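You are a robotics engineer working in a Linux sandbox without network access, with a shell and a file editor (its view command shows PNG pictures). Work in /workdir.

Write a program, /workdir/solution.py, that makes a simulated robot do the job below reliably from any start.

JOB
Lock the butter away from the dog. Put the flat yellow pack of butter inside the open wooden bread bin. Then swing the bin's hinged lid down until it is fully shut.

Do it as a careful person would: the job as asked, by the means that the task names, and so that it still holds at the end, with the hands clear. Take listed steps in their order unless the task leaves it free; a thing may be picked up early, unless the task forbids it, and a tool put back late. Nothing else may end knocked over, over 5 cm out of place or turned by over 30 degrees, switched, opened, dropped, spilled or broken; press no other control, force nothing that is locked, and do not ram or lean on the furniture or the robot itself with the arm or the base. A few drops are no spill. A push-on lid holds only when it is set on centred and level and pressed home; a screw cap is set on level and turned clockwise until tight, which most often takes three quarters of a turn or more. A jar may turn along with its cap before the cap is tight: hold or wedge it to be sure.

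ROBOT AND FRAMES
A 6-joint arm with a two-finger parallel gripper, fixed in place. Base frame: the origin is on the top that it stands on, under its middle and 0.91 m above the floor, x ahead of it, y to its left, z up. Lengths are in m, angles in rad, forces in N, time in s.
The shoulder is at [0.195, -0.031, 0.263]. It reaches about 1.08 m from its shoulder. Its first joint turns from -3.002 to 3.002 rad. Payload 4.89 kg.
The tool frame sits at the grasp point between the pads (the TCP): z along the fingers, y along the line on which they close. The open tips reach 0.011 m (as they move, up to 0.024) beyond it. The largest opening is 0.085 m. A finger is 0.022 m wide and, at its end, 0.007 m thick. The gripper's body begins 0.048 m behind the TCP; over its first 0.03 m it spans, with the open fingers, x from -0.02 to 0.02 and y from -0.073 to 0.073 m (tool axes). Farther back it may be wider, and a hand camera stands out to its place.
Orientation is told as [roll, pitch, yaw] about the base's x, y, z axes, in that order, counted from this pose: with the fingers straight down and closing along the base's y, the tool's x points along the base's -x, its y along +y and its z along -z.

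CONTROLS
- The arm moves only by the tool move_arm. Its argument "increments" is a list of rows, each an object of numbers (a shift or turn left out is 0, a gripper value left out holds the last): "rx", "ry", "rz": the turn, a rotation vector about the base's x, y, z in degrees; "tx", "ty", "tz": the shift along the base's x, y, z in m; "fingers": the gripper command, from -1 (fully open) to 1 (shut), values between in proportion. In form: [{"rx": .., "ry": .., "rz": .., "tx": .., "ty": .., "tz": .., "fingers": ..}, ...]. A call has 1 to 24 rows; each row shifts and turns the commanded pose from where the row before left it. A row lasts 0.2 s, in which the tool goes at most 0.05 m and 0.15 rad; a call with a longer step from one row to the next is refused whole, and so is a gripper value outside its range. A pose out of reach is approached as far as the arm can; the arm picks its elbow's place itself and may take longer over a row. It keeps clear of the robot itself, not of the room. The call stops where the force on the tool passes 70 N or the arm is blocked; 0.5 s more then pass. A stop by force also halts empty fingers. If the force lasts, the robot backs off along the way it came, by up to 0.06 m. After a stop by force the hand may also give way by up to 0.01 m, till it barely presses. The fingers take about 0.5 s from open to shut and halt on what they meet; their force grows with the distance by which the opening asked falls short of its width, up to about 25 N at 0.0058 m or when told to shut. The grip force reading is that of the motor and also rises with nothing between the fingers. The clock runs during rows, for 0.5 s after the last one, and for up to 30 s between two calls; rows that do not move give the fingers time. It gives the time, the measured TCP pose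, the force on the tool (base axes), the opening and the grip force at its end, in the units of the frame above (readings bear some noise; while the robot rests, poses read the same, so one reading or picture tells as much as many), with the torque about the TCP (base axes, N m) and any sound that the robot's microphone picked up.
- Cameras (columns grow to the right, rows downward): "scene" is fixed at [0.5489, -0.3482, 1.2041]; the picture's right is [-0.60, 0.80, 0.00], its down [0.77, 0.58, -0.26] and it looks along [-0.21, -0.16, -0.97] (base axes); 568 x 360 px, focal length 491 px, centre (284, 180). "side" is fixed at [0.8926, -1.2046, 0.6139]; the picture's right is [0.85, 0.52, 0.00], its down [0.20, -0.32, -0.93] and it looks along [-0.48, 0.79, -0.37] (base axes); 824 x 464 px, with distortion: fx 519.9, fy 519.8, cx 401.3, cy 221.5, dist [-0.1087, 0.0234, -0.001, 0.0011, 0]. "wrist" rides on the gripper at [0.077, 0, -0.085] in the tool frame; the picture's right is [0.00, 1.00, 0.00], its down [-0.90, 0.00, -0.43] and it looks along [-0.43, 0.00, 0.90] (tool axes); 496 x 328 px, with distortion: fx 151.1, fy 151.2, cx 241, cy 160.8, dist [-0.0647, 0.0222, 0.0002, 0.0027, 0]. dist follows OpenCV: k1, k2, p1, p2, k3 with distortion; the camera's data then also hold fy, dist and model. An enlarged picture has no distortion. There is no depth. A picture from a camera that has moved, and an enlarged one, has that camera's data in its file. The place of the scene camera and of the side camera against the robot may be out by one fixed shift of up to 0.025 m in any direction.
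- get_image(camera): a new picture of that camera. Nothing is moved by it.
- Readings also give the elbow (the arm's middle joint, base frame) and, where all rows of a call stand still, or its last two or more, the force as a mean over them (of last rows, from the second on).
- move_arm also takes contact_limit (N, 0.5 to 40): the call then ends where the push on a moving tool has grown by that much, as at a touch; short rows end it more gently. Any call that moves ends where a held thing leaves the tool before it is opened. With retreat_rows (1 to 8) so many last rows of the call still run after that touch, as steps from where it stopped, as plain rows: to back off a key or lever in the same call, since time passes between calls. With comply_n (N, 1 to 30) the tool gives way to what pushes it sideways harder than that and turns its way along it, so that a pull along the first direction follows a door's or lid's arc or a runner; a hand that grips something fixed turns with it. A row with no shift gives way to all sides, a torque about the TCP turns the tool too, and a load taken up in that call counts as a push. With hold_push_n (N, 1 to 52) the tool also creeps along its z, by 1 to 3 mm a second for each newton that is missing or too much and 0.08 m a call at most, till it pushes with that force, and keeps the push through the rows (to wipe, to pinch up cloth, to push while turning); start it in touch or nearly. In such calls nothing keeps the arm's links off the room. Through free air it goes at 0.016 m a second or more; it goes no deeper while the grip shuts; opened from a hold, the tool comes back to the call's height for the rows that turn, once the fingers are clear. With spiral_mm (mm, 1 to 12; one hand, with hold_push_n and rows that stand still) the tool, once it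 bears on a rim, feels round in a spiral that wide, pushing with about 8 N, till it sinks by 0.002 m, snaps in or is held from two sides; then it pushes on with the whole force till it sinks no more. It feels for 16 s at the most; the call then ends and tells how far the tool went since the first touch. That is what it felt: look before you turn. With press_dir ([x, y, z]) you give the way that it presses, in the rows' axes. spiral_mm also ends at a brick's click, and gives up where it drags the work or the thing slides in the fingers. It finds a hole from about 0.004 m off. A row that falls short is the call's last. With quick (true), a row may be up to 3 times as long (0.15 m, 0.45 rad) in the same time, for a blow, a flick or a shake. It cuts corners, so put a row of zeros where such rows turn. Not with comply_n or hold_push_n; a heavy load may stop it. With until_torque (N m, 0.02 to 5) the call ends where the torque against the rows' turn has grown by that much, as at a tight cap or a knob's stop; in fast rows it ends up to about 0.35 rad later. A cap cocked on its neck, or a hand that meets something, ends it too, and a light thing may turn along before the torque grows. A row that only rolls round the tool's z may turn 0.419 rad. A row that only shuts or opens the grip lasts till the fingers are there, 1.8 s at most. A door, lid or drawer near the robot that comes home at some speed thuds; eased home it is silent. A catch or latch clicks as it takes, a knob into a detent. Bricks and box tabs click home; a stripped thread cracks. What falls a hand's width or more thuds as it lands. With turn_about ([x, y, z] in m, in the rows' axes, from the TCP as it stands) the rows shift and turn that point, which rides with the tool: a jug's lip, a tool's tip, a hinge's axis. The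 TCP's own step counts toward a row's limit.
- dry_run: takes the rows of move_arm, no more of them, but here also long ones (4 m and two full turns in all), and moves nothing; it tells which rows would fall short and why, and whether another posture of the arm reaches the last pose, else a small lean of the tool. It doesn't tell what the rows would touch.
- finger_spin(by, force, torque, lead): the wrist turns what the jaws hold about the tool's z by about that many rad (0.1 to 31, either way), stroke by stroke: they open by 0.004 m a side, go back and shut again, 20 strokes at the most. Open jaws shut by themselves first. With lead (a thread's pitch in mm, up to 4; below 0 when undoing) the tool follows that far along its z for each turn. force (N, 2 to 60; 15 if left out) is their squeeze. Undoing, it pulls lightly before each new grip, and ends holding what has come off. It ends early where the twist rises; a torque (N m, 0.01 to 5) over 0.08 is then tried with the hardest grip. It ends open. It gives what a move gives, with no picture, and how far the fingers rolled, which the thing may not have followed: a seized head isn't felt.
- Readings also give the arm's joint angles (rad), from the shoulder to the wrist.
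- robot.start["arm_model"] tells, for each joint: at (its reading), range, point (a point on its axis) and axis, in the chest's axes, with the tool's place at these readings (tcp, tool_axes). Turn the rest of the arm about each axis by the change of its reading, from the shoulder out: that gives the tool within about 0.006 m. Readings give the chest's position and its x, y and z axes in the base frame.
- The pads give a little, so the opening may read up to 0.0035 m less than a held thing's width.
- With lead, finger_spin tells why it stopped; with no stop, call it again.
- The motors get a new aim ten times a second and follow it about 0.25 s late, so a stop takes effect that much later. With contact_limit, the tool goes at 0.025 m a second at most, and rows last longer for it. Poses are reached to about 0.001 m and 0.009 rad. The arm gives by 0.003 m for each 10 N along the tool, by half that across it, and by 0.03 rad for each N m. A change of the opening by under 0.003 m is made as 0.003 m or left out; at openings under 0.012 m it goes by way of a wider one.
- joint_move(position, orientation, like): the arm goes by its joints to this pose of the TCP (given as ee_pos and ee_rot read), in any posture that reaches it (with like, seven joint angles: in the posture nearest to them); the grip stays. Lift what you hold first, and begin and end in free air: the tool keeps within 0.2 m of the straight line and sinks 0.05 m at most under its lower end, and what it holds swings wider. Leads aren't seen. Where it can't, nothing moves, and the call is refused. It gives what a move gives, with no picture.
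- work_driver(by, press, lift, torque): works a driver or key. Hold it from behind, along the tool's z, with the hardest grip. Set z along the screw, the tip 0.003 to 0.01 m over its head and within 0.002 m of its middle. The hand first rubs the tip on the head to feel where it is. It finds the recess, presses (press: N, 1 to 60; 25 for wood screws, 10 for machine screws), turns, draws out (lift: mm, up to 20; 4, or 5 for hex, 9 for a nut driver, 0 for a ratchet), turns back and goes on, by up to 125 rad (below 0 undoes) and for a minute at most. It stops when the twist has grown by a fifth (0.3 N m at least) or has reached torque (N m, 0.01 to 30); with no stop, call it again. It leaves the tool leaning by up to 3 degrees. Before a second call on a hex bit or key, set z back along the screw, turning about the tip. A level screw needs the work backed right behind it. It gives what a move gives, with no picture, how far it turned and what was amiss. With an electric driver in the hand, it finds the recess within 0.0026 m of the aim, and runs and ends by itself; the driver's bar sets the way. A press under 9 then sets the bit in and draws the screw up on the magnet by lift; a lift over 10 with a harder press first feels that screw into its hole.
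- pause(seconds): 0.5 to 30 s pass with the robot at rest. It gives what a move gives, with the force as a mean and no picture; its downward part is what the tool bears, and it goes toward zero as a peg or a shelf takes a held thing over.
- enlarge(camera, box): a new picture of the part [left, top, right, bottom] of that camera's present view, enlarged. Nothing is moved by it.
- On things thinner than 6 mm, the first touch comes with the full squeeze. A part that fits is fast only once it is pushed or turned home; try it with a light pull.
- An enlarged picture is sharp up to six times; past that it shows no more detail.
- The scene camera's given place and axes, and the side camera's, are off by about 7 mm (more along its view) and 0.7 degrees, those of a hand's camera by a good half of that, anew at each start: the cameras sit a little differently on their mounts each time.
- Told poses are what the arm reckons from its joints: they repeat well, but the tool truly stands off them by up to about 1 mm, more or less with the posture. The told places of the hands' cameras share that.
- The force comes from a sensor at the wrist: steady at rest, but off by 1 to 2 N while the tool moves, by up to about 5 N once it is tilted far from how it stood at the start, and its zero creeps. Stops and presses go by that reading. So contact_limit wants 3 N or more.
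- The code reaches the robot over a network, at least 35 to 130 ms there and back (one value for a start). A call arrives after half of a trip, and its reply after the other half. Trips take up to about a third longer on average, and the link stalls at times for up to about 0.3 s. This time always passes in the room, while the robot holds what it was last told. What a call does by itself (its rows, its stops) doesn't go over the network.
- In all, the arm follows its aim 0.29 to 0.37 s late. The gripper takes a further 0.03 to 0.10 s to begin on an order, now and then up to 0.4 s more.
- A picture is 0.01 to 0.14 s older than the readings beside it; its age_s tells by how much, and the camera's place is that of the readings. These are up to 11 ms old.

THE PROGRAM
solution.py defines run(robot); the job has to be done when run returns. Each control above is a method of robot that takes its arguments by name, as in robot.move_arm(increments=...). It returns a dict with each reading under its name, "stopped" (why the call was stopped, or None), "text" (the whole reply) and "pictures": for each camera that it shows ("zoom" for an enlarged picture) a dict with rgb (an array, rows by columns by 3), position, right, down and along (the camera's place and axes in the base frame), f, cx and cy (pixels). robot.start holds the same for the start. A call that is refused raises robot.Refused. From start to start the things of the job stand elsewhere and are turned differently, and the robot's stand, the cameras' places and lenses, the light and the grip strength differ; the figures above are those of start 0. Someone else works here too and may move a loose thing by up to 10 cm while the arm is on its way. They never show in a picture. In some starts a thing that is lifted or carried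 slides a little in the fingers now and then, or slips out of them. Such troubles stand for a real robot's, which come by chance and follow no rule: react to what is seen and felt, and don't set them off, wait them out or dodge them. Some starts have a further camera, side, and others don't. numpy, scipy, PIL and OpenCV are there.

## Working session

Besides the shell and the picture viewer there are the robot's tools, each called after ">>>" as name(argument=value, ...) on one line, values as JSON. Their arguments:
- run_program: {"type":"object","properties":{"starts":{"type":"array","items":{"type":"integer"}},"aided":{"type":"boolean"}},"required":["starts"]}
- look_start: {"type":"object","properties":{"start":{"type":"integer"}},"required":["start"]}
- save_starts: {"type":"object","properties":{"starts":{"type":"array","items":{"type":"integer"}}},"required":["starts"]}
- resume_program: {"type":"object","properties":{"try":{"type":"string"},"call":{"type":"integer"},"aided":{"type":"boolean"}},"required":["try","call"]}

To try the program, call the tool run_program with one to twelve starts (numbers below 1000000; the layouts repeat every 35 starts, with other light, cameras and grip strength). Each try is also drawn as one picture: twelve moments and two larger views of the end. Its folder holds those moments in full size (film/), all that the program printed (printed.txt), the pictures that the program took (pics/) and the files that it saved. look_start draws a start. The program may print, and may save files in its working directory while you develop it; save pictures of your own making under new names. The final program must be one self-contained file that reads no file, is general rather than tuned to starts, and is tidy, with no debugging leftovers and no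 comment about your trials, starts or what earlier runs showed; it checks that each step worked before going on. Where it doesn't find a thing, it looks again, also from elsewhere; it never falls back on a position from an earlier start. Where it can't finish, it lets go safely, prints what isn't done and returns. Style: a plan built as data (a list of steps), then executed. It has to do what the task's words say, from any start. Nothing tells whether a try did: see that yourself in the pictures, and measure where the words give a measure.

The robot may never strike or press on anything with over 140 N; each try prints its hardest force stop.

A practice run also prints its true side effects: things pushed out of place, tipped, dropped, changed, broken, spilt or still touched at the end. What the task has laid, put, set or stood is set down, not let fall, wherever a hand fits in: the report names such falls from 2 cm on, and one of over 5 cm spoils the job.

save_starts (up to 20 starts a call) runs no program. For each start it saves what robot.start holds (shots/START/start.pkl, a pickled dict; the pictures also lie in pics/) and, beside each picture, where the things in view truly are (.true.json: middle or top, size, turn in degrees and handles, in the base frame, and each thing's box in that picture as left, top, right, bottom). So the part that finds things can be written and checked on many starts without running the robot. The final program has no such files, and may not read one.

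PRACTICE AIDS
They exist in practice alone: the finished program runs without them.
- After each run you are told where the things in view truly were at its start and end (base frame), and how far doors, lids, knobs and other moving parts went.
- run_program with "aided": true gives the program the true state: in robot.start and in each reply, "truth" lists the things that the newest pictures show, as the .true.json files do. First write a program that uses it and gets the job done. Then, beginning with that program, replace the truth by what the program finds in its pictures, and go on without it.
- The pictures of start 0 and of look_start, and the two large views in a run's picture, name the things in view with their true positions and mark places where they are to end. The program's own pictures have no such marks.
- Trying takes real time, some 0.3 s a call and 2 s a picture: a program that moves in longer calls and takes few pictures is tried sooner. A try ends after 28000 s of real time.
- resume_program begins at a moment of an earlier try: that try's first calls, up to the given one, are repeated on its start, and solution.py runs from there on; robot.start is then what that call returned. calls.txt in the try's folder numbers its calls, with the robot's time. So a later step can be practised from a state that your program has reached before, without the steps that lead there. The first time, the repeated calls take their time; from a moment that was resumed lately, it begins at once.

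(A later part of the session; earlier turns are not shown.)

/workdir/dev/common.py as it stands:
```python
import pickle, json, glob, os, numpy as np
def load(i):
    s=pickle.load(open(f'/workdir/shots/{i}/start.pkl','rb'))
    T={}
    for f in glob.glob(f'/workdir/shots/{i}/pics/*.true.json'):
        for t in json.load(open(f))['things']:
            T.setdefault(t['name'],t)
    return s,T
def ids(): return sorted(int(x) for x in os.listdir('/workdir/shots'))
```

View /workdir/view/scene0.png

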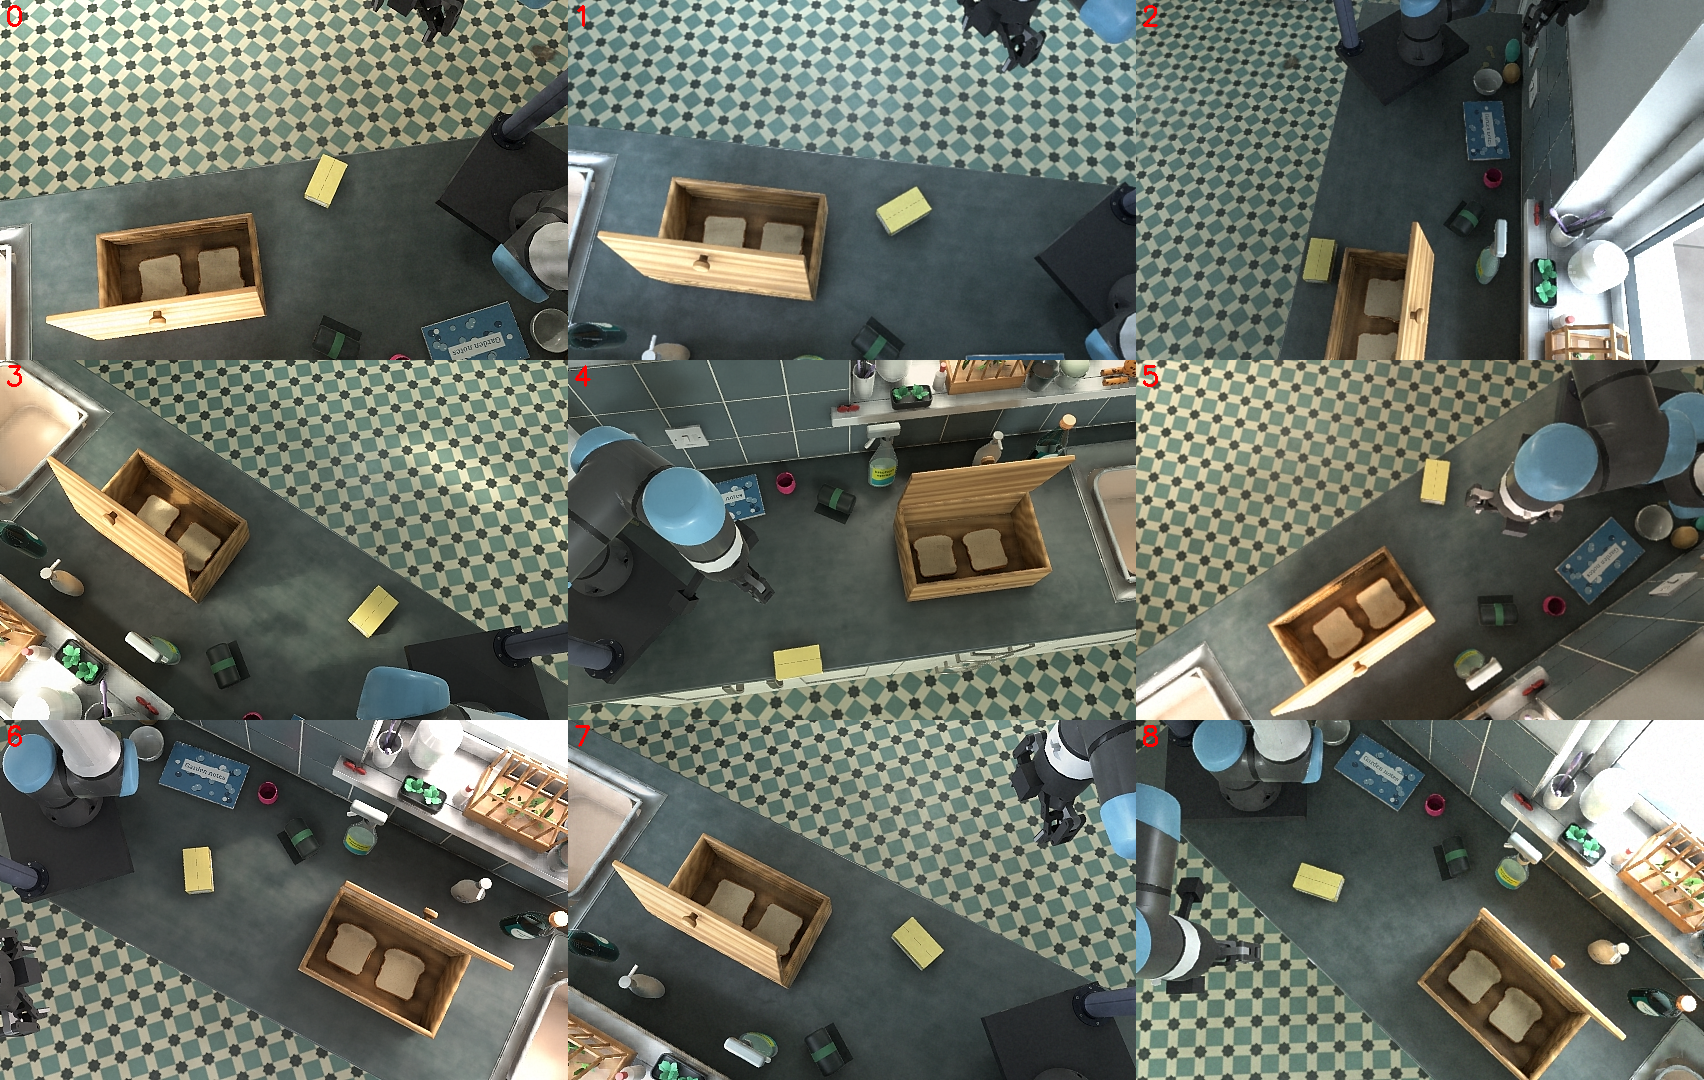

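View /workdir/view/scene1.png

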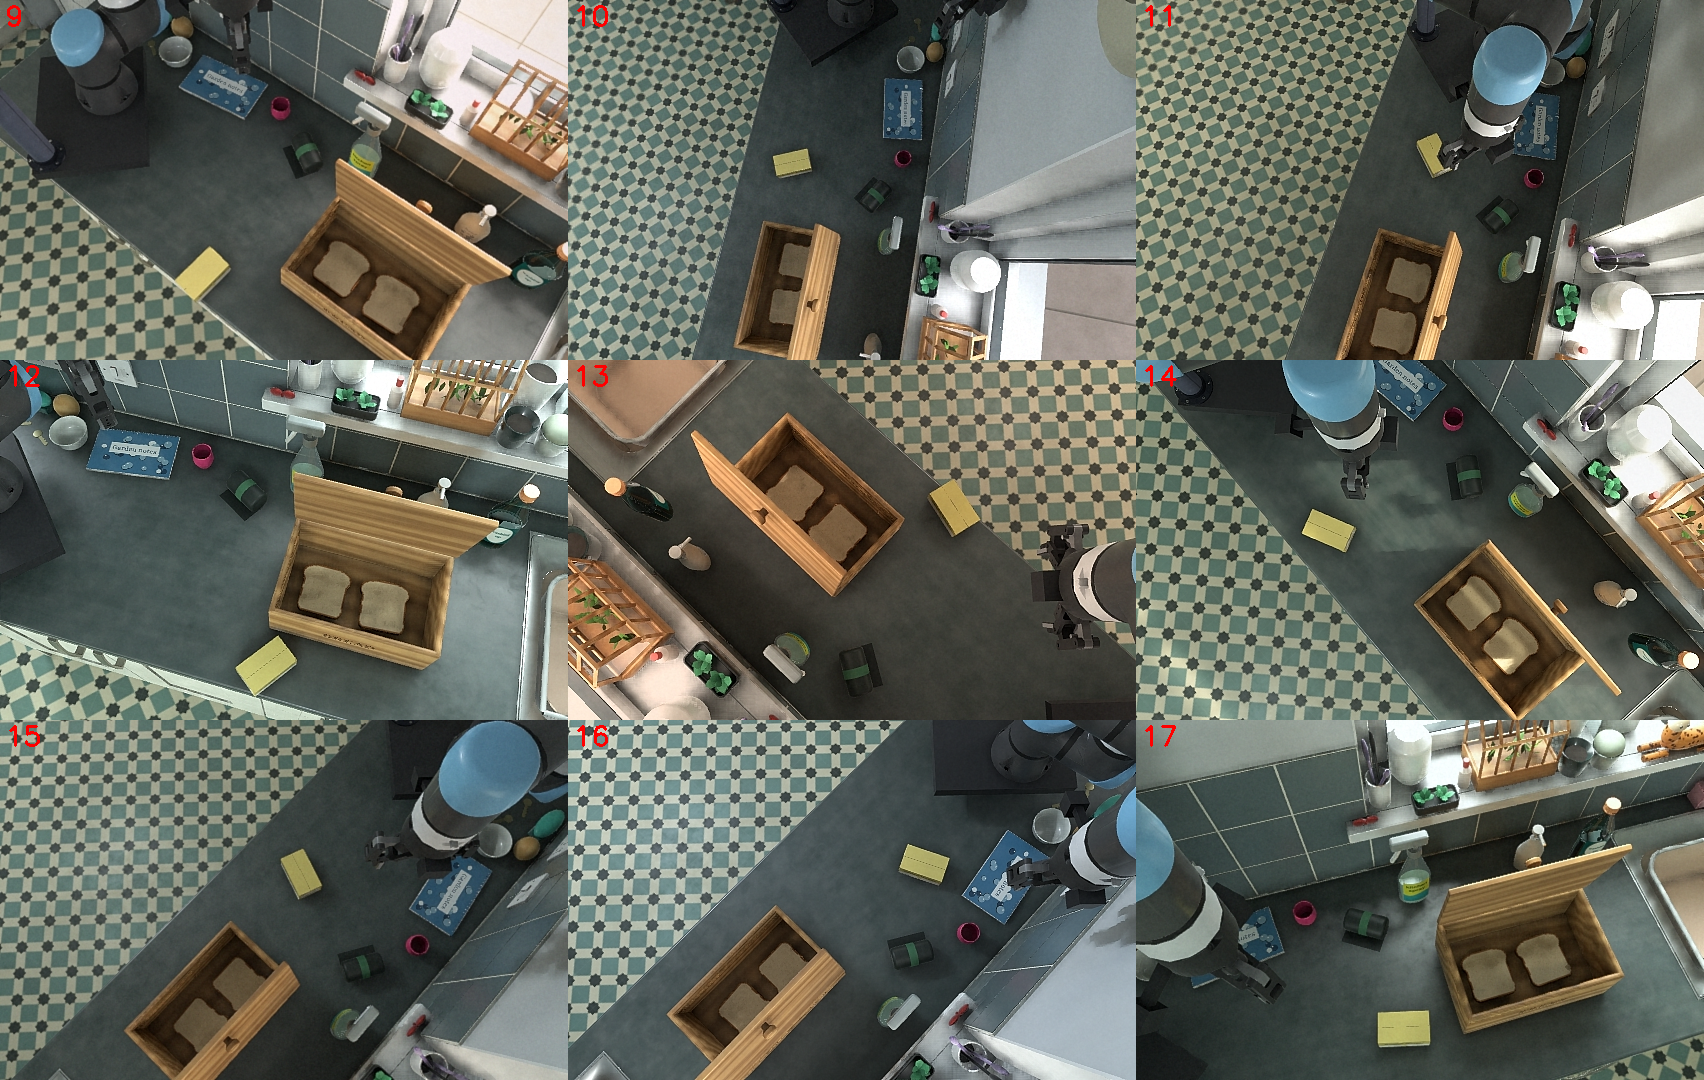

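```bash
cd /workdir/dev; python3 -c "
from common import *
import cv2
for k in range(4):
    ims=[]
    for i in range(k*9,k*9+9):
        s,T=load(i); im=cv2.resize(s['pictures']['side']['rgb'][:,:,::-1].copy(),(618,348)); cv2.putText(im,str(i),(5,25),0,0.9,(0,0,255),2); ims.append(im)
    cv2.imwrite(f'../view/side{k}.png',np.vstack([np.hstack(ims[r*3:r*3+3]) for r in range(3)]))
"
```

```text
(no output)
```

View /workdir/view/scene2.png

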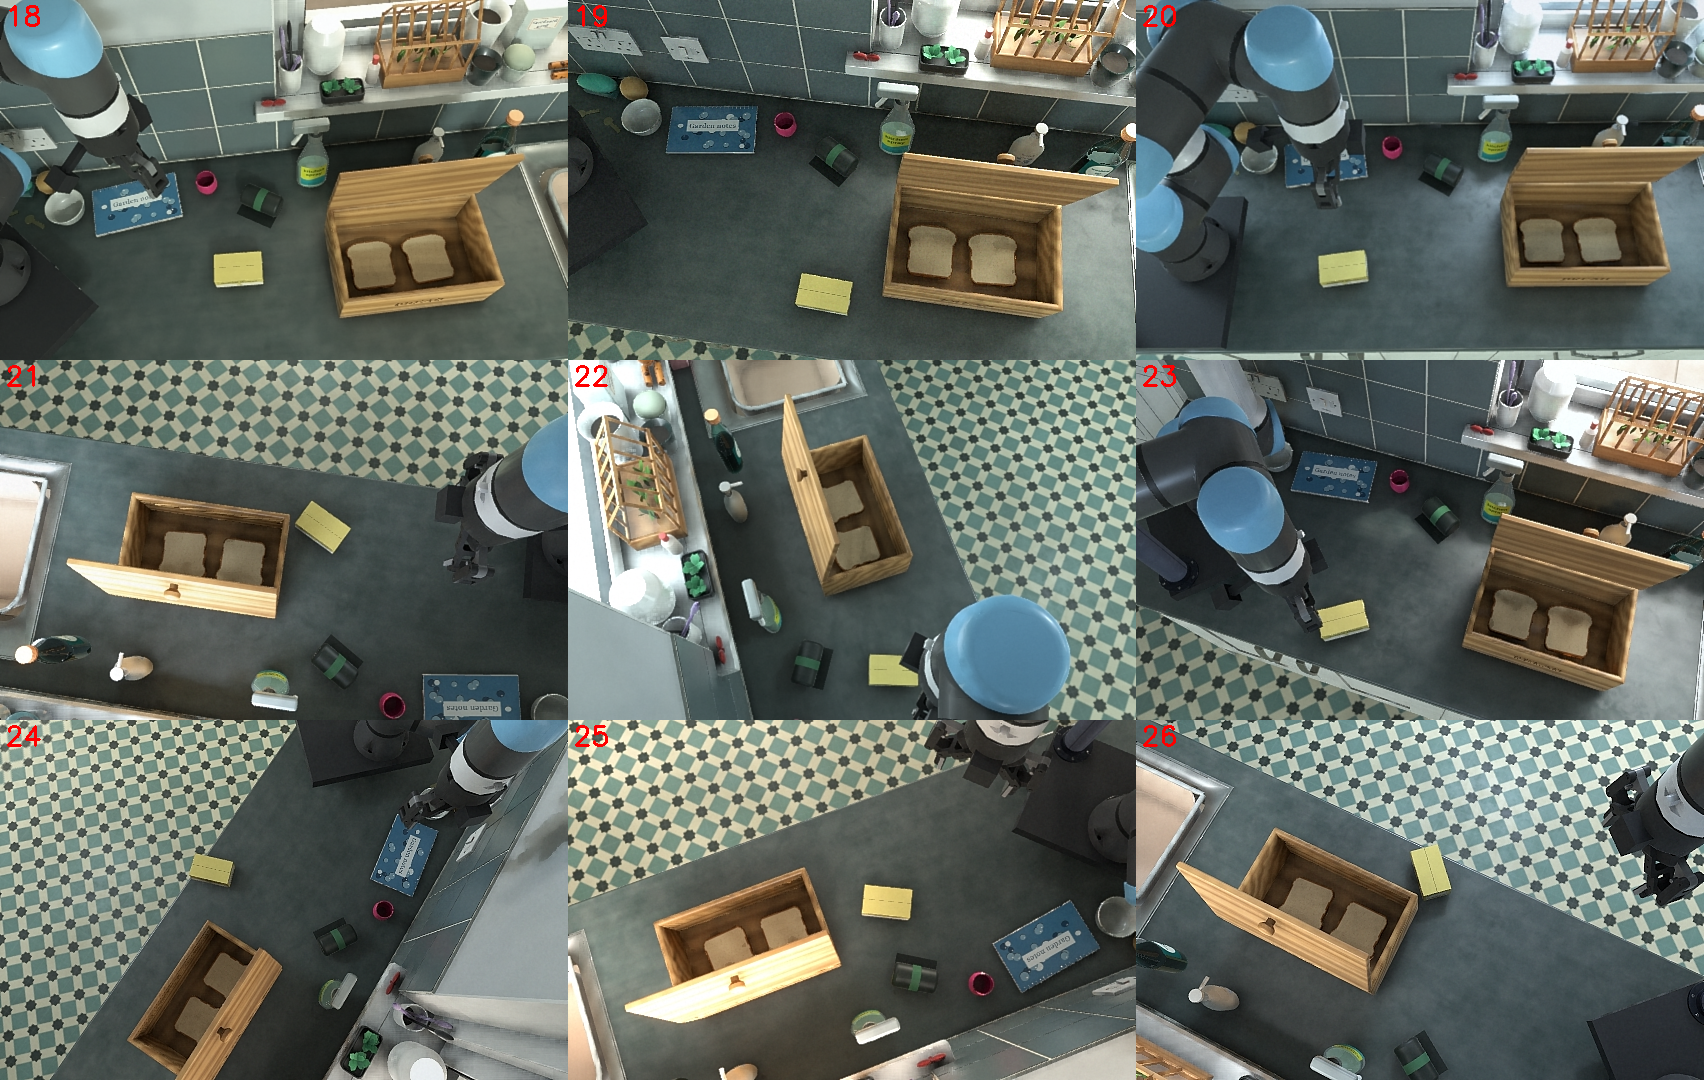

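View /workdir/view/scene3.png

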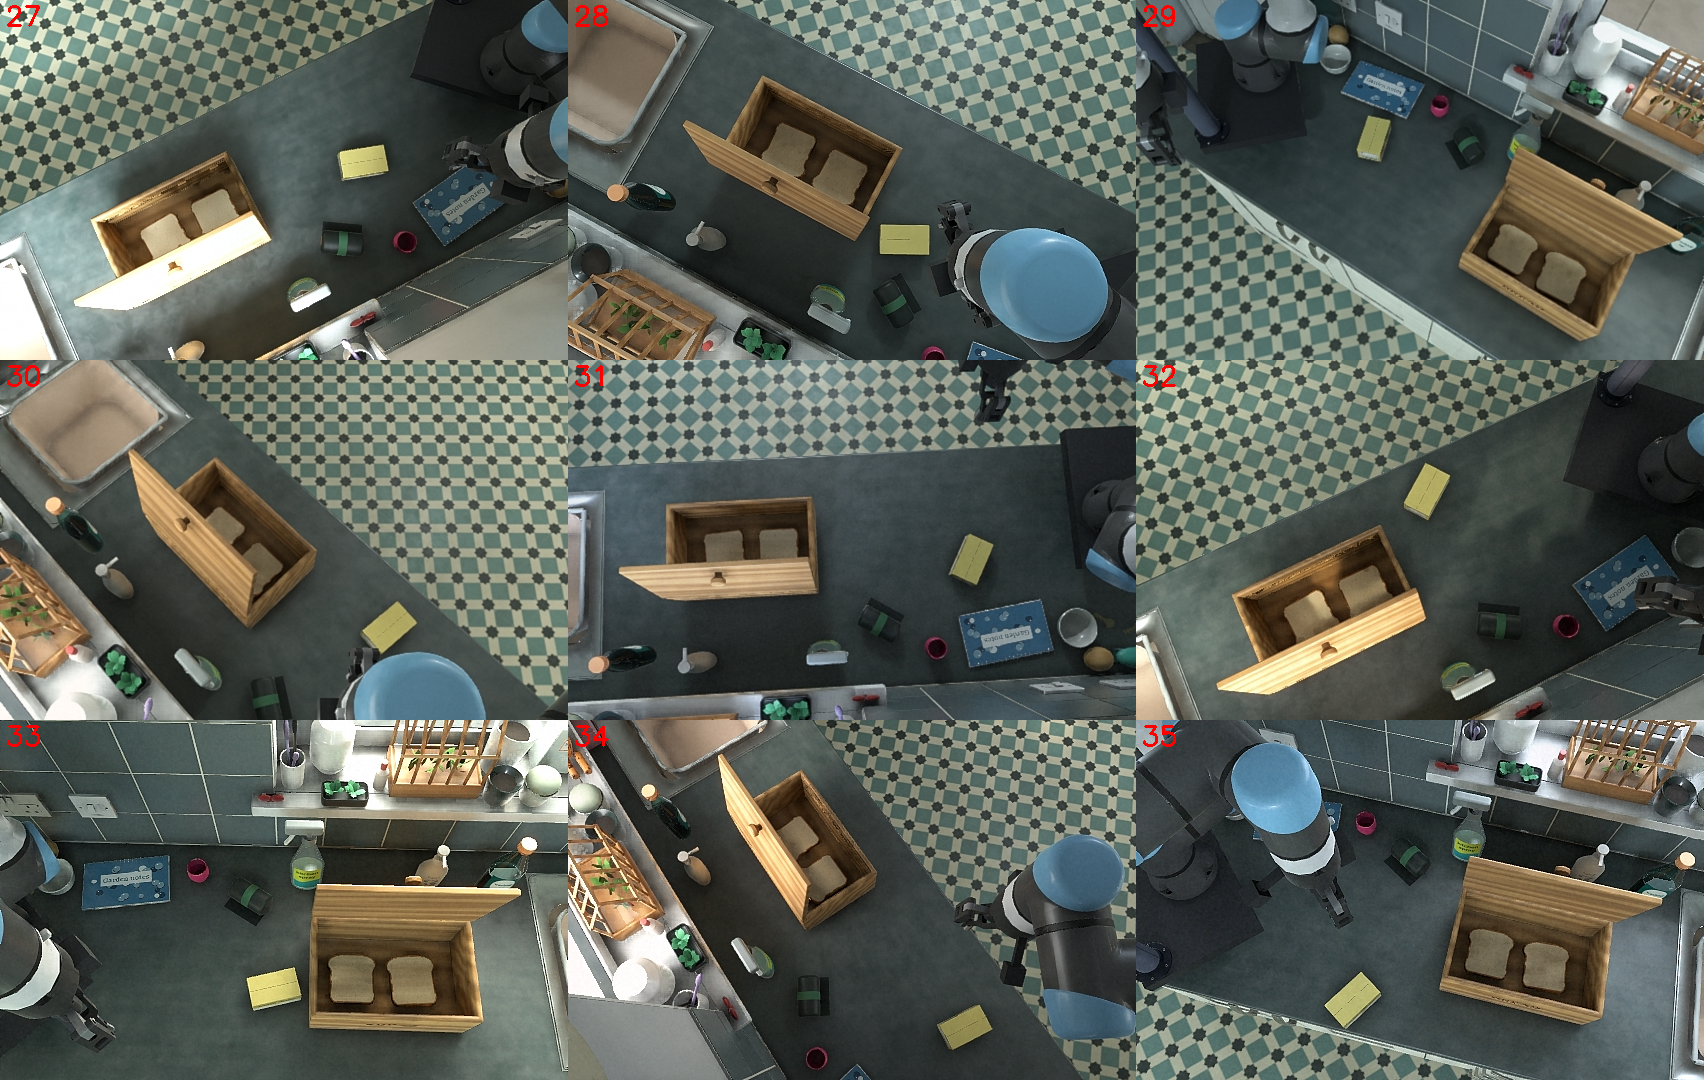

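View /workdir/view/side0.png

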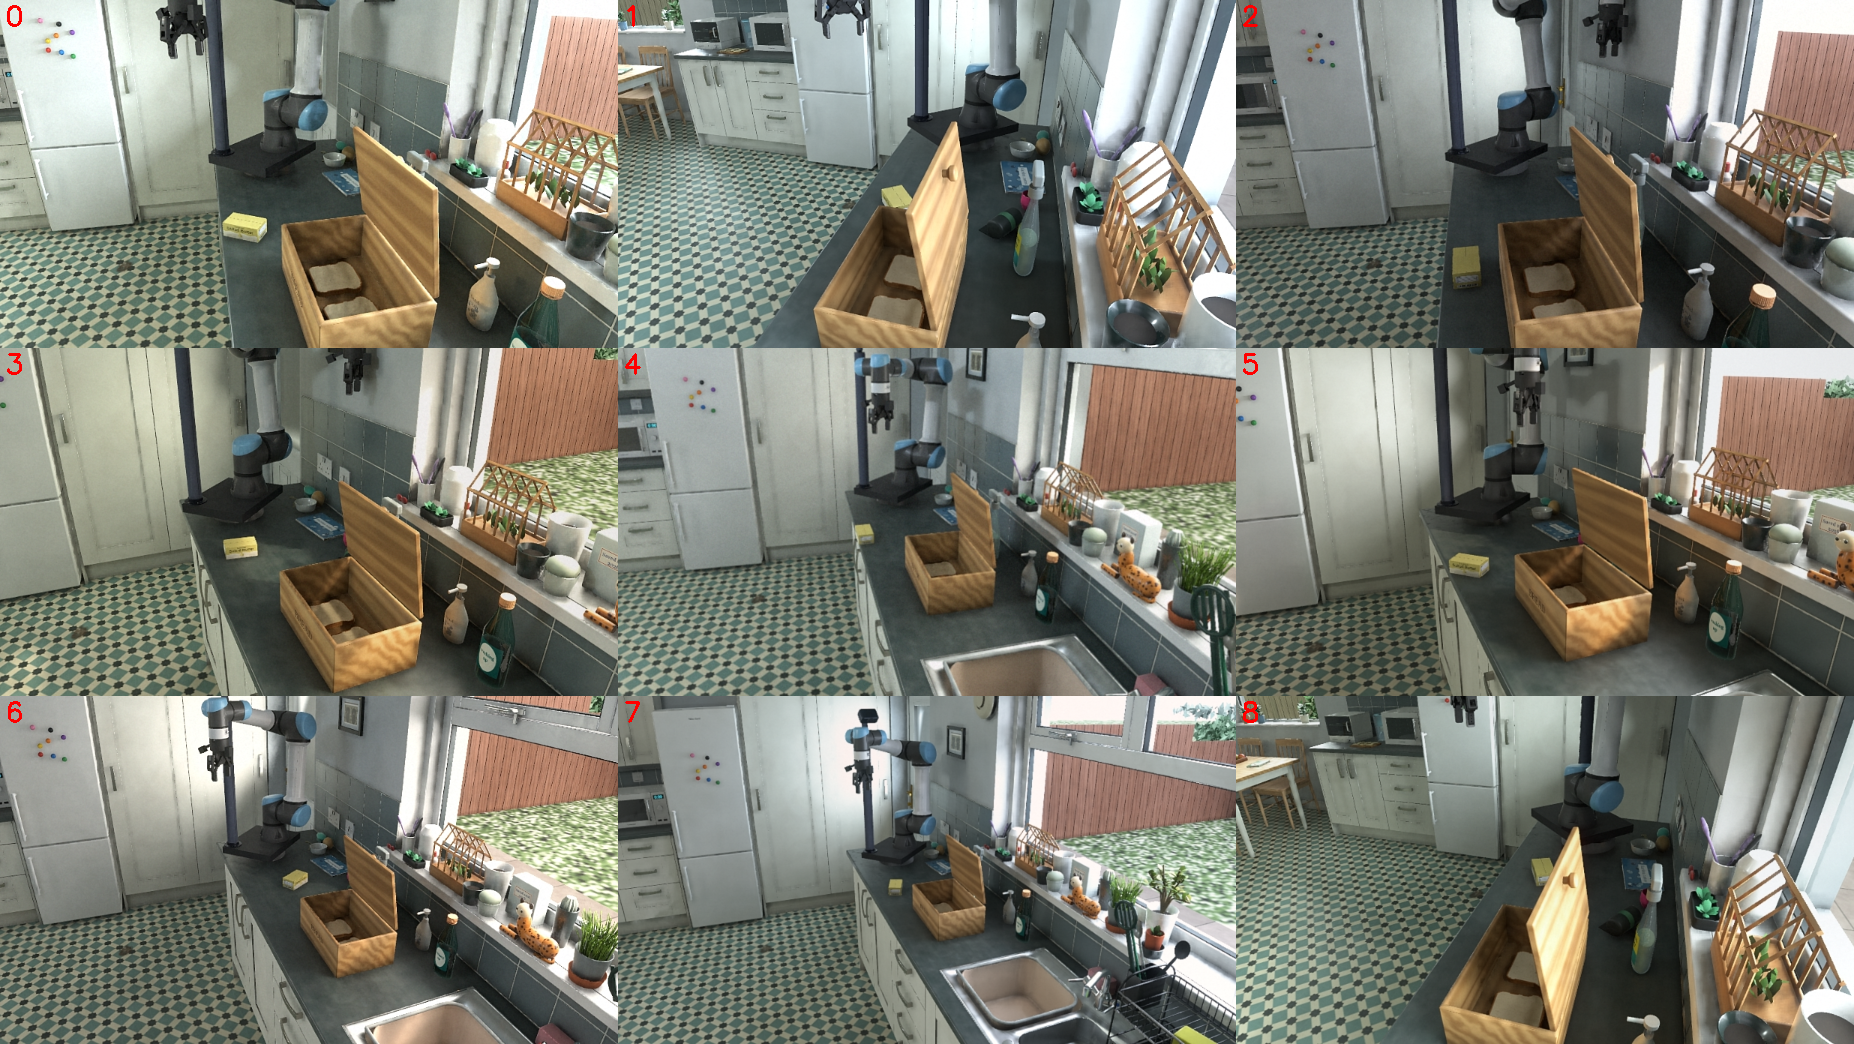

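```bash
cd /workdir; cat > dev/base.py <<'E'
import numpy as np, cv2, pickle
from scipy.spatial.transform import Rotation as Rot, Slerp
R0=np.diag([-1.,1,-1])
def Rz(a): return Rot.from_rotvec([0,0,a]).as_matrix()
def Ry(a): return Rot.from_rotvec([0,a,0]).as_matrix()
def Rx(a): return Rot.from_rotvec([a,0,0]).as_matrix()
class Arm:
    def __init__(s,robot):
        s.r=robot; s.last=robot.start; s.n=0; s.log=[]
    @property
    def p(s): return np.array(s.last['ee_pos'])
    @property
    def R(s): return Rot.from_euler('xyz',s.last['ee_rot']).as_matrix()@R0
    def rows(s,way,step=0.045,turn=0.14,fingers=None):
        p,R=s.p,s.R; out=[]
        for q,Q in way:
            d=np.array(q)-p; w=Rot.from_matrix(Q@R.T).as_rotvec()
            n=max(1,int(np.ceil(max(np.linalg.norm(d)/step,np.linalg.norm(w)/turn))))
            row=dict(zip(('tx','ty','tz','rx','ry','rz'),map(float,np.r_[d/n,np.degrees(w/n)])))
            if fingers is not None: row['fingers']=fingers
            out+=[dict(row) for _ in range(n)]; p,R=np.array(q),Q
        return out
    def go(s,way,step=0.045,turn=0.14,fingers=None,tag='',**kw):
        rows=s.rows(way,step,turn,fingers)
        for i in range(0,len(rows),24):
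            s.last=s.r.move_arm(increments=rows[i:i+24],**kw)
            if s.last['stopped']: break
        s.show(tag,way[-1][0])
        return s.last
    def grip(s,f,n=4):
        s.last=s.r.move_arm(increments=[{'fingers':f}]*n); s.show('grip')
    def show(s,tag,goal=None):
        l=s.last
        lid=[t['now'] for t in l.get('truth',[]) if t['name']=='bread bin lid'] if isinstance(l.get('truth'),list) else None
        print(tag,'t',l['t'],'p',l['ee_pos'],'err',None if goal is None else np.round(s.p-goal,4),'F',l['contact_force'],'T',l['wrist_torque'],'w',l['grip_width'],l['grip_force'],'stop',l['stopped'],'lid',lid, [x for x in l['text'].split('\n') if 'ound' in x])
    def keep(s,rep,name):
        pickle.dump(rep,open(name+'.pkl','wb')); return rep
def truth(rep):
    t=rep['truth']
    if isinstance(t,dict): t=t['things']
    return {x['name']:x for x in t}
E
cat dev/base.py > solution.py; cat >> solution.py <<'E'
def run(robot):
    a=Arm(robot); print(robot.start['truth'])
    T=truth(robot.start); b=T['bread bin inside']; c=np.array(b['top']); c[2]=0; yaw=np.radians(b['yaw']); B=Rz(yaw)
    W=lambda u,v,z: c+B@[u,v,z]
    a.keep(robot.enlarge(camera='scene',box=T['bread bin lid']['box']),'e0')
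    a.go([(W(-0.35,-0.05,0.40),B@R0)],tag='look1'); print(a.last['text'],list(a.last['pictures']), a.last.keys())
    a.keep(robot.get_image(camera='wrist'),'w1')
    r=a.keep(robot.enlarge(camera='wrist',box=[0,0,496,328]),'e1'); print(r['text'],{k:(v.shape if k=='rgb' else v) for k,v in r['pictures']['zoom'].items()})
    a.go([(W(-0.10,-0.05,0.25),B@R0)],tag='look2')
    a.keep(robot.get_image(camera='wrist'),'w2')
    r=a.keep(robot.enlarge(camera='wrist',box=[120,40,370,260]),'e2'); print(r['text'],{k:(v.shape if k=='rgb' else v) for k,v in r['pictures']['zoom'].items()})
    a.keep(robot.enlarge(camera='side',box=[250,0,650,464]),'e3')
    a.keep(robot.get_image(camera='scene'),'s2')
    a.go([(W(-0.30,-0.05,0.40),B@R0),(W(-0.28,0.10,0.35),B@Ry(-0.6)@R0)],tag='look3')
    a.keep(robot.get_image(camera='wrist'),'w3')
    r=a.keep(robot.enlarge(camera='wrist',box=[140,60,340,260]),'e4')
    a.keep(robot.enlarge(camera='side',box=[250,0,650,464]),'e5')
E
```

```text
(no output)
```

>>> run_program(starts=[0], aided=true)

```text
start 0: the program crashed; ended at 0 s after 0 calls; force stops 0; side effects: none; picture: runs/003_start0/film.png
truly, at the start (base frame, m): salted butter box middle [0.249, -0.453, 0.023], turned -167.0 degrees; bread bin inside top [0.629, -0.573, 0.012], turned -45.0 degrees; bread bin lid middle [0.689, -0.513, 0.253], turned to 80.0 degrees (shut 0.0, open 88.0)
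truly, at the end (base frame, m): salted butter box middle [0.249, -0.453, 0.023], turned -167.0 degrees; bread bin inside top [0.629, -0.573, 0.012], turned -45.0 degrees; bread bin lid middle [0.689, -0.513, 0.253], turned to 80.0 degrees (shut 0.0, open 88.0)
truly, parts that move: bread bin lid turns from 0 (shut) to 88 (open) degrees: 80 at the start, 80 to 80 on the way, 80 at the end
[{'name': 'salted butter box', 'centre': [0.249, -0.453, 0.023], 'size': [0.11, 0.065, 0.045], 'yaw': -167.0, 'tilt': 0, 'foot_top_z': [0.0, 0.045]}, {'name': 'bread bin inside', 'top': [0.629, -0.573, 0.012], 'size': [0.3, 0.18], 'yaw': -45.0}, {'name': 'bread bin lid', 'centre': [0.689, -0.513, 0.253], 'handles': [[0.696, -0.506, 0.334]], 'moves': 'turns', 'axis': [-0.71, 0.71, 0.0], 'pivot': [0.707, -0.495, 0.144], 'now': 80.0, 'shut_open': [0.0, 88.0]}]
Traceback (most recent call last):
  File "solution.py", line 46, in run
    a.keep(robot.enlarge(camera='scene',box=T['bread bin lid']['box']),'e0')
                                            ~~~~~~~~~~~~~~~~~~^^^^^^^
KeyError: 'box'
```

```bash
cd /workdir; sed -i "s/box=T\['bread bin lid'\]\['box'\]/box=[30,195,290,355]/" solution.py
```

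```text
(no output)
```

>>> run_program(starts=[0], aided=true)

```text
start 0: the program ran to its end; ended at 8 s after 13 calls; force stops 0; side effects: none; picture: runs/004_start0/film.png
truly, at the start (base frame, m): salted butter box middle [0.249, -0.453, 0.023], turned -167.0 degrees; bread bin inside top [0.629, -0.573, 0.012], turned -45.0 degrees; bread bin lid middle [0.689, -0.513, 0.253], turned to 80.0 degrees (shut 0.0, open 88.0)
truly, at the end (base frame, m): salted butter box middle [0.249, -0.453, 0.023], turned -167.0 degrees; bread bin inside top [0.629, -0.573, 0.012], turned -45.0 degrees; bread bin lid middle [0.689, -0.513, 0.253], turned to 80.0 degrees (shut 0.0, open 88.0); spray trigger middle [0.65, -0.24, 0.213], turned to -0.0 degrees (shut 0.0, open 22.0); red ribbon bow middle [0.678, -0.149, 0.235], turned -45.0 degrees; lavender stalk middle [0.732, -0.162, 0.314], turned -46.0 degrees; kitchen spray bottle middle [0.674, -0.264, 0.134], turned -45.0 degrees; white brush pot middle [0.75, -0.141, 0.263], turned -45.0 degrees; short lavender stalk middle [0.753, -0.124, 0.297], turned -45.0 degrees; succulent tray middle [0.798, -0.253, 0.239], turned -45.0 degrees; black paint brush middle [0.766, -0.131, 0.301], turned -48.0 degrees; bin liner roll middle [0.534, -0.215, 0.028], turned -77.0 degrees; white ginger jar middle [0.841, -0.165, 0.293], turned -45.0 degrees; plant food dropper bottle middle [0.877, -0.283, 0.265], turned -45.0 degrees; slice of bread middle [0.576, -0.521, 0.019]; pink measuring cup middle [0.495, -0.071, 0.024], turned -45.0 degrees
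truly, parts that move: bread bin lid turns from 0 (shut) to 88 (open) degrees: 80 at the start, 80 to 80 on the way, 80 at the end; spray trigger turns from 0 (shut) to 22 (open) degrees: -0 at the start, -0 to -0 on the way, -0 at the end; soap plunger slides from 0 (shut) to 14 (open) mm: -0 at the start, -0 to -0 on the way, -0 at the end
[{'name': 'salted butter box', 'centre': [0.249, -0.453, 0.023], 'size': [0.11, 0.065, 0.045], 'yaw': -167.0, 'tilt': 0, 'foot_top_z': [0.0, 0.045]}, {'name': 'bread bin inside', 'top': [0.629, -0.573, 0.012], 'size': [0.3, 0.18], 'yaw': -45.0}, {'name': 'bread bin lid', 'centre': [0.689, -0.513, 0.253], 'handles': [[0.696, -0.506, 0.334]], 'moves': 'turns', 'axis': [-0.71, 0.71, 0.0], 'pivot': [0.707, -0.495, 0.144], 'now': 80.0, 'shut_open': [0.0, 88.0]}]
look1 t 2.2 p [0.3466, -0.3607, 0.3999] err [ 0.0004  0.0002 -0.0001] F [-0.8, -0.1, 0.0] T [-0.01, -0.11, 0.01] w 0.0853 0.0 stop None lid [80.0] []
t: 2.2
ee_pos: [0.3466, -0.3607, 0.3999]
ee_rot: [-0.003, 0.0, -0.788]
contact_force: [-0.8, -0.1, 0.0]
wrist_torque: [-0.01, -0.11, 0.01]
grip_width: 0.0853
grip_force: 0.0
joint angles: [-1.194, -0.115, 0.0, 1.796, 1.682, 1.574, -0.405]
elbow: [0.0489, 0.0481, 0.6849]
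joints allow a turn about the tool's z of: [3.316, -2.618]
chest position: [-0.0001, 0.0001, 0.263]
chest axes: [[1.0, 0.0001, 0.0], [-0.0001, 1.0, 0.0], [0.0, 0.0, 1.0]] [] dict_keys(['stopped', 'text', 't', 'ee_pos', 'ee_rot', 'contact_force', 'wrist_torque', 'grip_width', 'grip_force', 'joint angles', 'elbow', "joints allow a turn about the tool's z of", 'chest position', 'chest axes', 'truth', 'pictures'])
0.94 times; it has an f, cx and cy of its own {'position': array([ 0.2922, -0.3058,  0.4835]), 'right': array([ 0.7087,  0.7055, -0.0024]), 'down': array([ 0.6373, -0.6388,  0.431 ]), 'along': array([ 0.3025, -0.307 , -0.9024]), 'f': 142.6, 'cx': 245.3, 'cy': 159.0, 'age_s': 0.053, 'rgb': (324, 496, 3)}
look2 t 4.4 p [0.5228, -0.5379, 0.2499] err [-0.0001 -0.0003 -0.0001] F [-0.2, 0.4, 0.2] T [-0.08, -0.01, 0.03] w 0.0853 0.0 stop None lid [80.0] []
1.40 times; it has an f, cx and cy of its own {'position': array([ 0.4683, -0.483 ,  0.3336]), 'right': array([ 7.078e-01,  7.064e-01, -5.000e-04]), 'down': array([ 0.6381, -0.6389,  0.4297]), 'along': array([ 0.3032, -0.3045, -0.903 ]), 'f': 211.4, 'cx': 243.8, 'cy': 178.1, 'age_s': 0.048, 'rgb': (324, 496, 3)}
look3 t 7.5 p [0.5015, -0.3048, 0.3502] err [-0.0002 -0.0005  0.0002] F [-0.3, 0.6, -0.1] T [-0.06, -0.06, -0.01] w 0.0853 0.0 stop None lid [80.0] []
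```

```bash
cd /workdir; ls -R runs/004_start0; cat runs/004_start0/calls.txt; python3 -c "
import pickle,cv2,numpy as np
ims=[]
for n in ['e0','w1','w2','e2','e3','s2','w3','e4','e5']:
    r=pickle.load(open(f'runs/004_start0/{n}.pkl','rb'))
    for k,p in r['pictures'].items():
        print(n,k,p['rgb'].shape,p['f'],p['cx'],p['cy'],r['text'][:80]); im=np.zeros((464,600,3),np.uint8); q=p['rgb'][:464,:600,::-1]; im[:q.shape[0],:q.shape[1]]=q; ims.append(im)
cv2.imwrite('view/a.png',np.vstack([np.hstack(ims[i*3:i*3+3]) for i in range(3)]))
print(r['truth'])
"
```

```text
runs/004_start0:
calls.txt
e0.pkl
e1.pkl
e2.pkl
e3.pkl
e4.pkl
e5.pkl
film
film.png
pics
printed.txt
s2.pkl
solution.py
w1.pkl
w2.pkl
w3.pkl

runs/004_start0/film:
00_0s.png
01_0s.png
02_0s.png
03_5s.png
04_5s.png
05_5s.png
06_5s.png
07_5s.png
08_5s.png
09_8s.png
10_8s.png
11_8s.png

runs/004_start0/pics:
000_scene.json
000_scene.png
000_side.json
000_side.png
000_wrist.json
000_wrist.png
001_zoom.json
001_zoom.png
003_wrist.json
003_wrist.png
004_zoom.json
004_zoom.png
006_wrist.json
006_wrist.png
007_zoom.json
007_zoom.png
008_zoom.json
008_zoom.png
009_scene.json
009_scene.png
011_wrist.json
011_wrist.png
012_zoom.json
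012_zoom.png
013_zoom.json
013_zoom.png
1 0.1 s enlarge
2 2.2 s move_arm
3 2.2 s get_image
4 2.3 s enlarge
5 4.4 s move_arm
6 4.4 s get_image
7 4.5 s enlarge
8 4.5 s enlarge
9 4.6 s get_image
10 7.5 s move_arm
11 7.5 s get_image
12 7.6 s enlarge
13 7.6 s enlarge
e0 zoom (360, 568, 3) 1073.3 554.9 -27.5 2.18 times; it has an f, cx and cy of its own
w1 wrist (328, 496, 3) 151.1 241.0 160.8 taken
w2 wrist (328, 496, 3) 151.1 241.0 160.8 taken
e2 zoom (324, 496, 3) 211.4 243.8 178.1 1.40 times; it has an f, cx and cy of its own
e3 zoom (460, 824, 3) 492.1 370.5 218.5 0.95 times; it has an f, cx and cy of its own
s2 scene (360, 568, 3) 491.3 284.0 180.0 taken
w3 wrist (328, 496, 3) 151.1 241.0 160.8 taken
e4 zoom (324, 496, 3) 233.9 250.8 163.5 1.55 times; it has an f, cx and cy of its own
e5 zoom (460, 824, 3) 492.1 370.5 218.5 0.95 times; it has an f, cx and cy of its own
[{'name': 'salted butter box', 'centre': [0.249, -0.453, 0.023], 'size': [0.11, 0.065, 0.045], 'yaw': -167.0, 'tilt': 0, 'foot_top_z': [0.0, 0.045]}, {'name': 'bread bin inside', 'top': [0.629, -0.573, 0.012], 'size': [0.3, 0.18], 'yaw': -45.0}, {'name': 'bread bin lid', 'centre': [0.689, -0.513, 0.253], 'handles': [[0.696, -0.506, 0.334]], 'moves': 'turns', 'axis': [-0.71, 0.71, 0.0], 'pivot': [0.707, -0.495, 0.144], 'now': 80.0, 'shut_open': [0.0, 88.0]}, {'name': 'spray trigger', 'centre': [0.65, -0.24, 0.213], 'handles': [[0.646, -0.236, 0.2]], 'moves': 'turns', 'axis': [-0.71, -0.71, 0.0], 'pivot': [0.657, -0.247, 0.24], 'now': -0.0, 'shut_open': [0.0, 22.0]}, {'name': 'red ribbon bow', 'centre': [0.678, -0.149, 0.235], 'size': [0.056, 0.014, 0.02], 'yaw': -45.0, 'tilt': 0, 'foot_top_z': [0.225, 0.245]}, {'name': 'lavender stalk', 'centre': [0.732, -0.162, 0.314], 'size': [0.012, 0.012, 0.19], 'yaw':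 -46.0, 'tilt': 28, 'foot_top_z': [0.227, 0.401]}, {'name': 'kitchen spray bottle', 'centre': [0.674, -0.264, 0.134], 'size': [0.092, 0.05, 0.268], 'yaw': -45.0, 'tilt': 0, 'foot_top_z': [0.0, 0.268]}, {'name': 'white brush pot', 'centre': [0.75, -0.141, 0.263], 'size': [0.054, 0.054, 0.075], 'yaw': -45.0, 'tilt': 0, 'foot_top_z': [0.225, 0.3]}, {'name': 'short lavender stalk', 'centre': [0.753, -0.124, 0.297], 'size': [0.012, 0.012, 0.15], 'yaw': -45.0, 'tilt': 26, 'foot_top_z': [0.227, 0.368]}, {'name': 'succulent tray', 'centre': [0.798, -0.253, 0.239], 'size': [0.1, 0.05, 0.028], 'yaw': -45.0, 'tilt': 0, 'foot_top_z': [0.225, 0.253]}, {'name': 'black paint brush', 'centre': [0.766, -0.131, 0.301], 'size': [0.012, 0.012, 0.16], 'yaw': -48.0, 'tilt': 27, 'foot_top_z': [0.227, 0.376]}, {'name': 'bin liner roll', 'centre': [0.534, -0.215, 0.028], 'size': [0.1, 0.078, 0.056], 'yaw': -77.0, 'tilt': 0, 'foot_top_z': [0.0, 0.056]}, {'name': 'white ginger jar', 'centre': [0.841, -0.165, 0.293], 'size': [0.092, 0.092, 0.135], 'yaw': -45.0, 'tilt': 0, 'foot_top_z': [0.225, 0.36]}, {'name': 'plant food dropper bottle', 'centre': [0.877, -0.283, 0.265], 'size': [0.028, 0.028, 0.08], 'yaw': -45.0, 'tilt': 0, 'foot_top_z': [0.225, 0.305]}, {'name': 'slice of bread', 'centre': [0.576, -0.521, 0.019], 'corners': [[0.644, -0.524, 0.022], [0.577, -0.452, 0.019], [0.507, -0.528, 0.023], [0.572, -0.589, 0.015]], 'top_z': 0.025}, {'name': 'pink measuring cup', 'centre': [0.495, -0.071, 0.024], 'size': [0.052, 0.052, 0.048], 'yaw': -45.0, 'tilt': 0, 'foot_top_z': [0.0, 0.048]}]
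```

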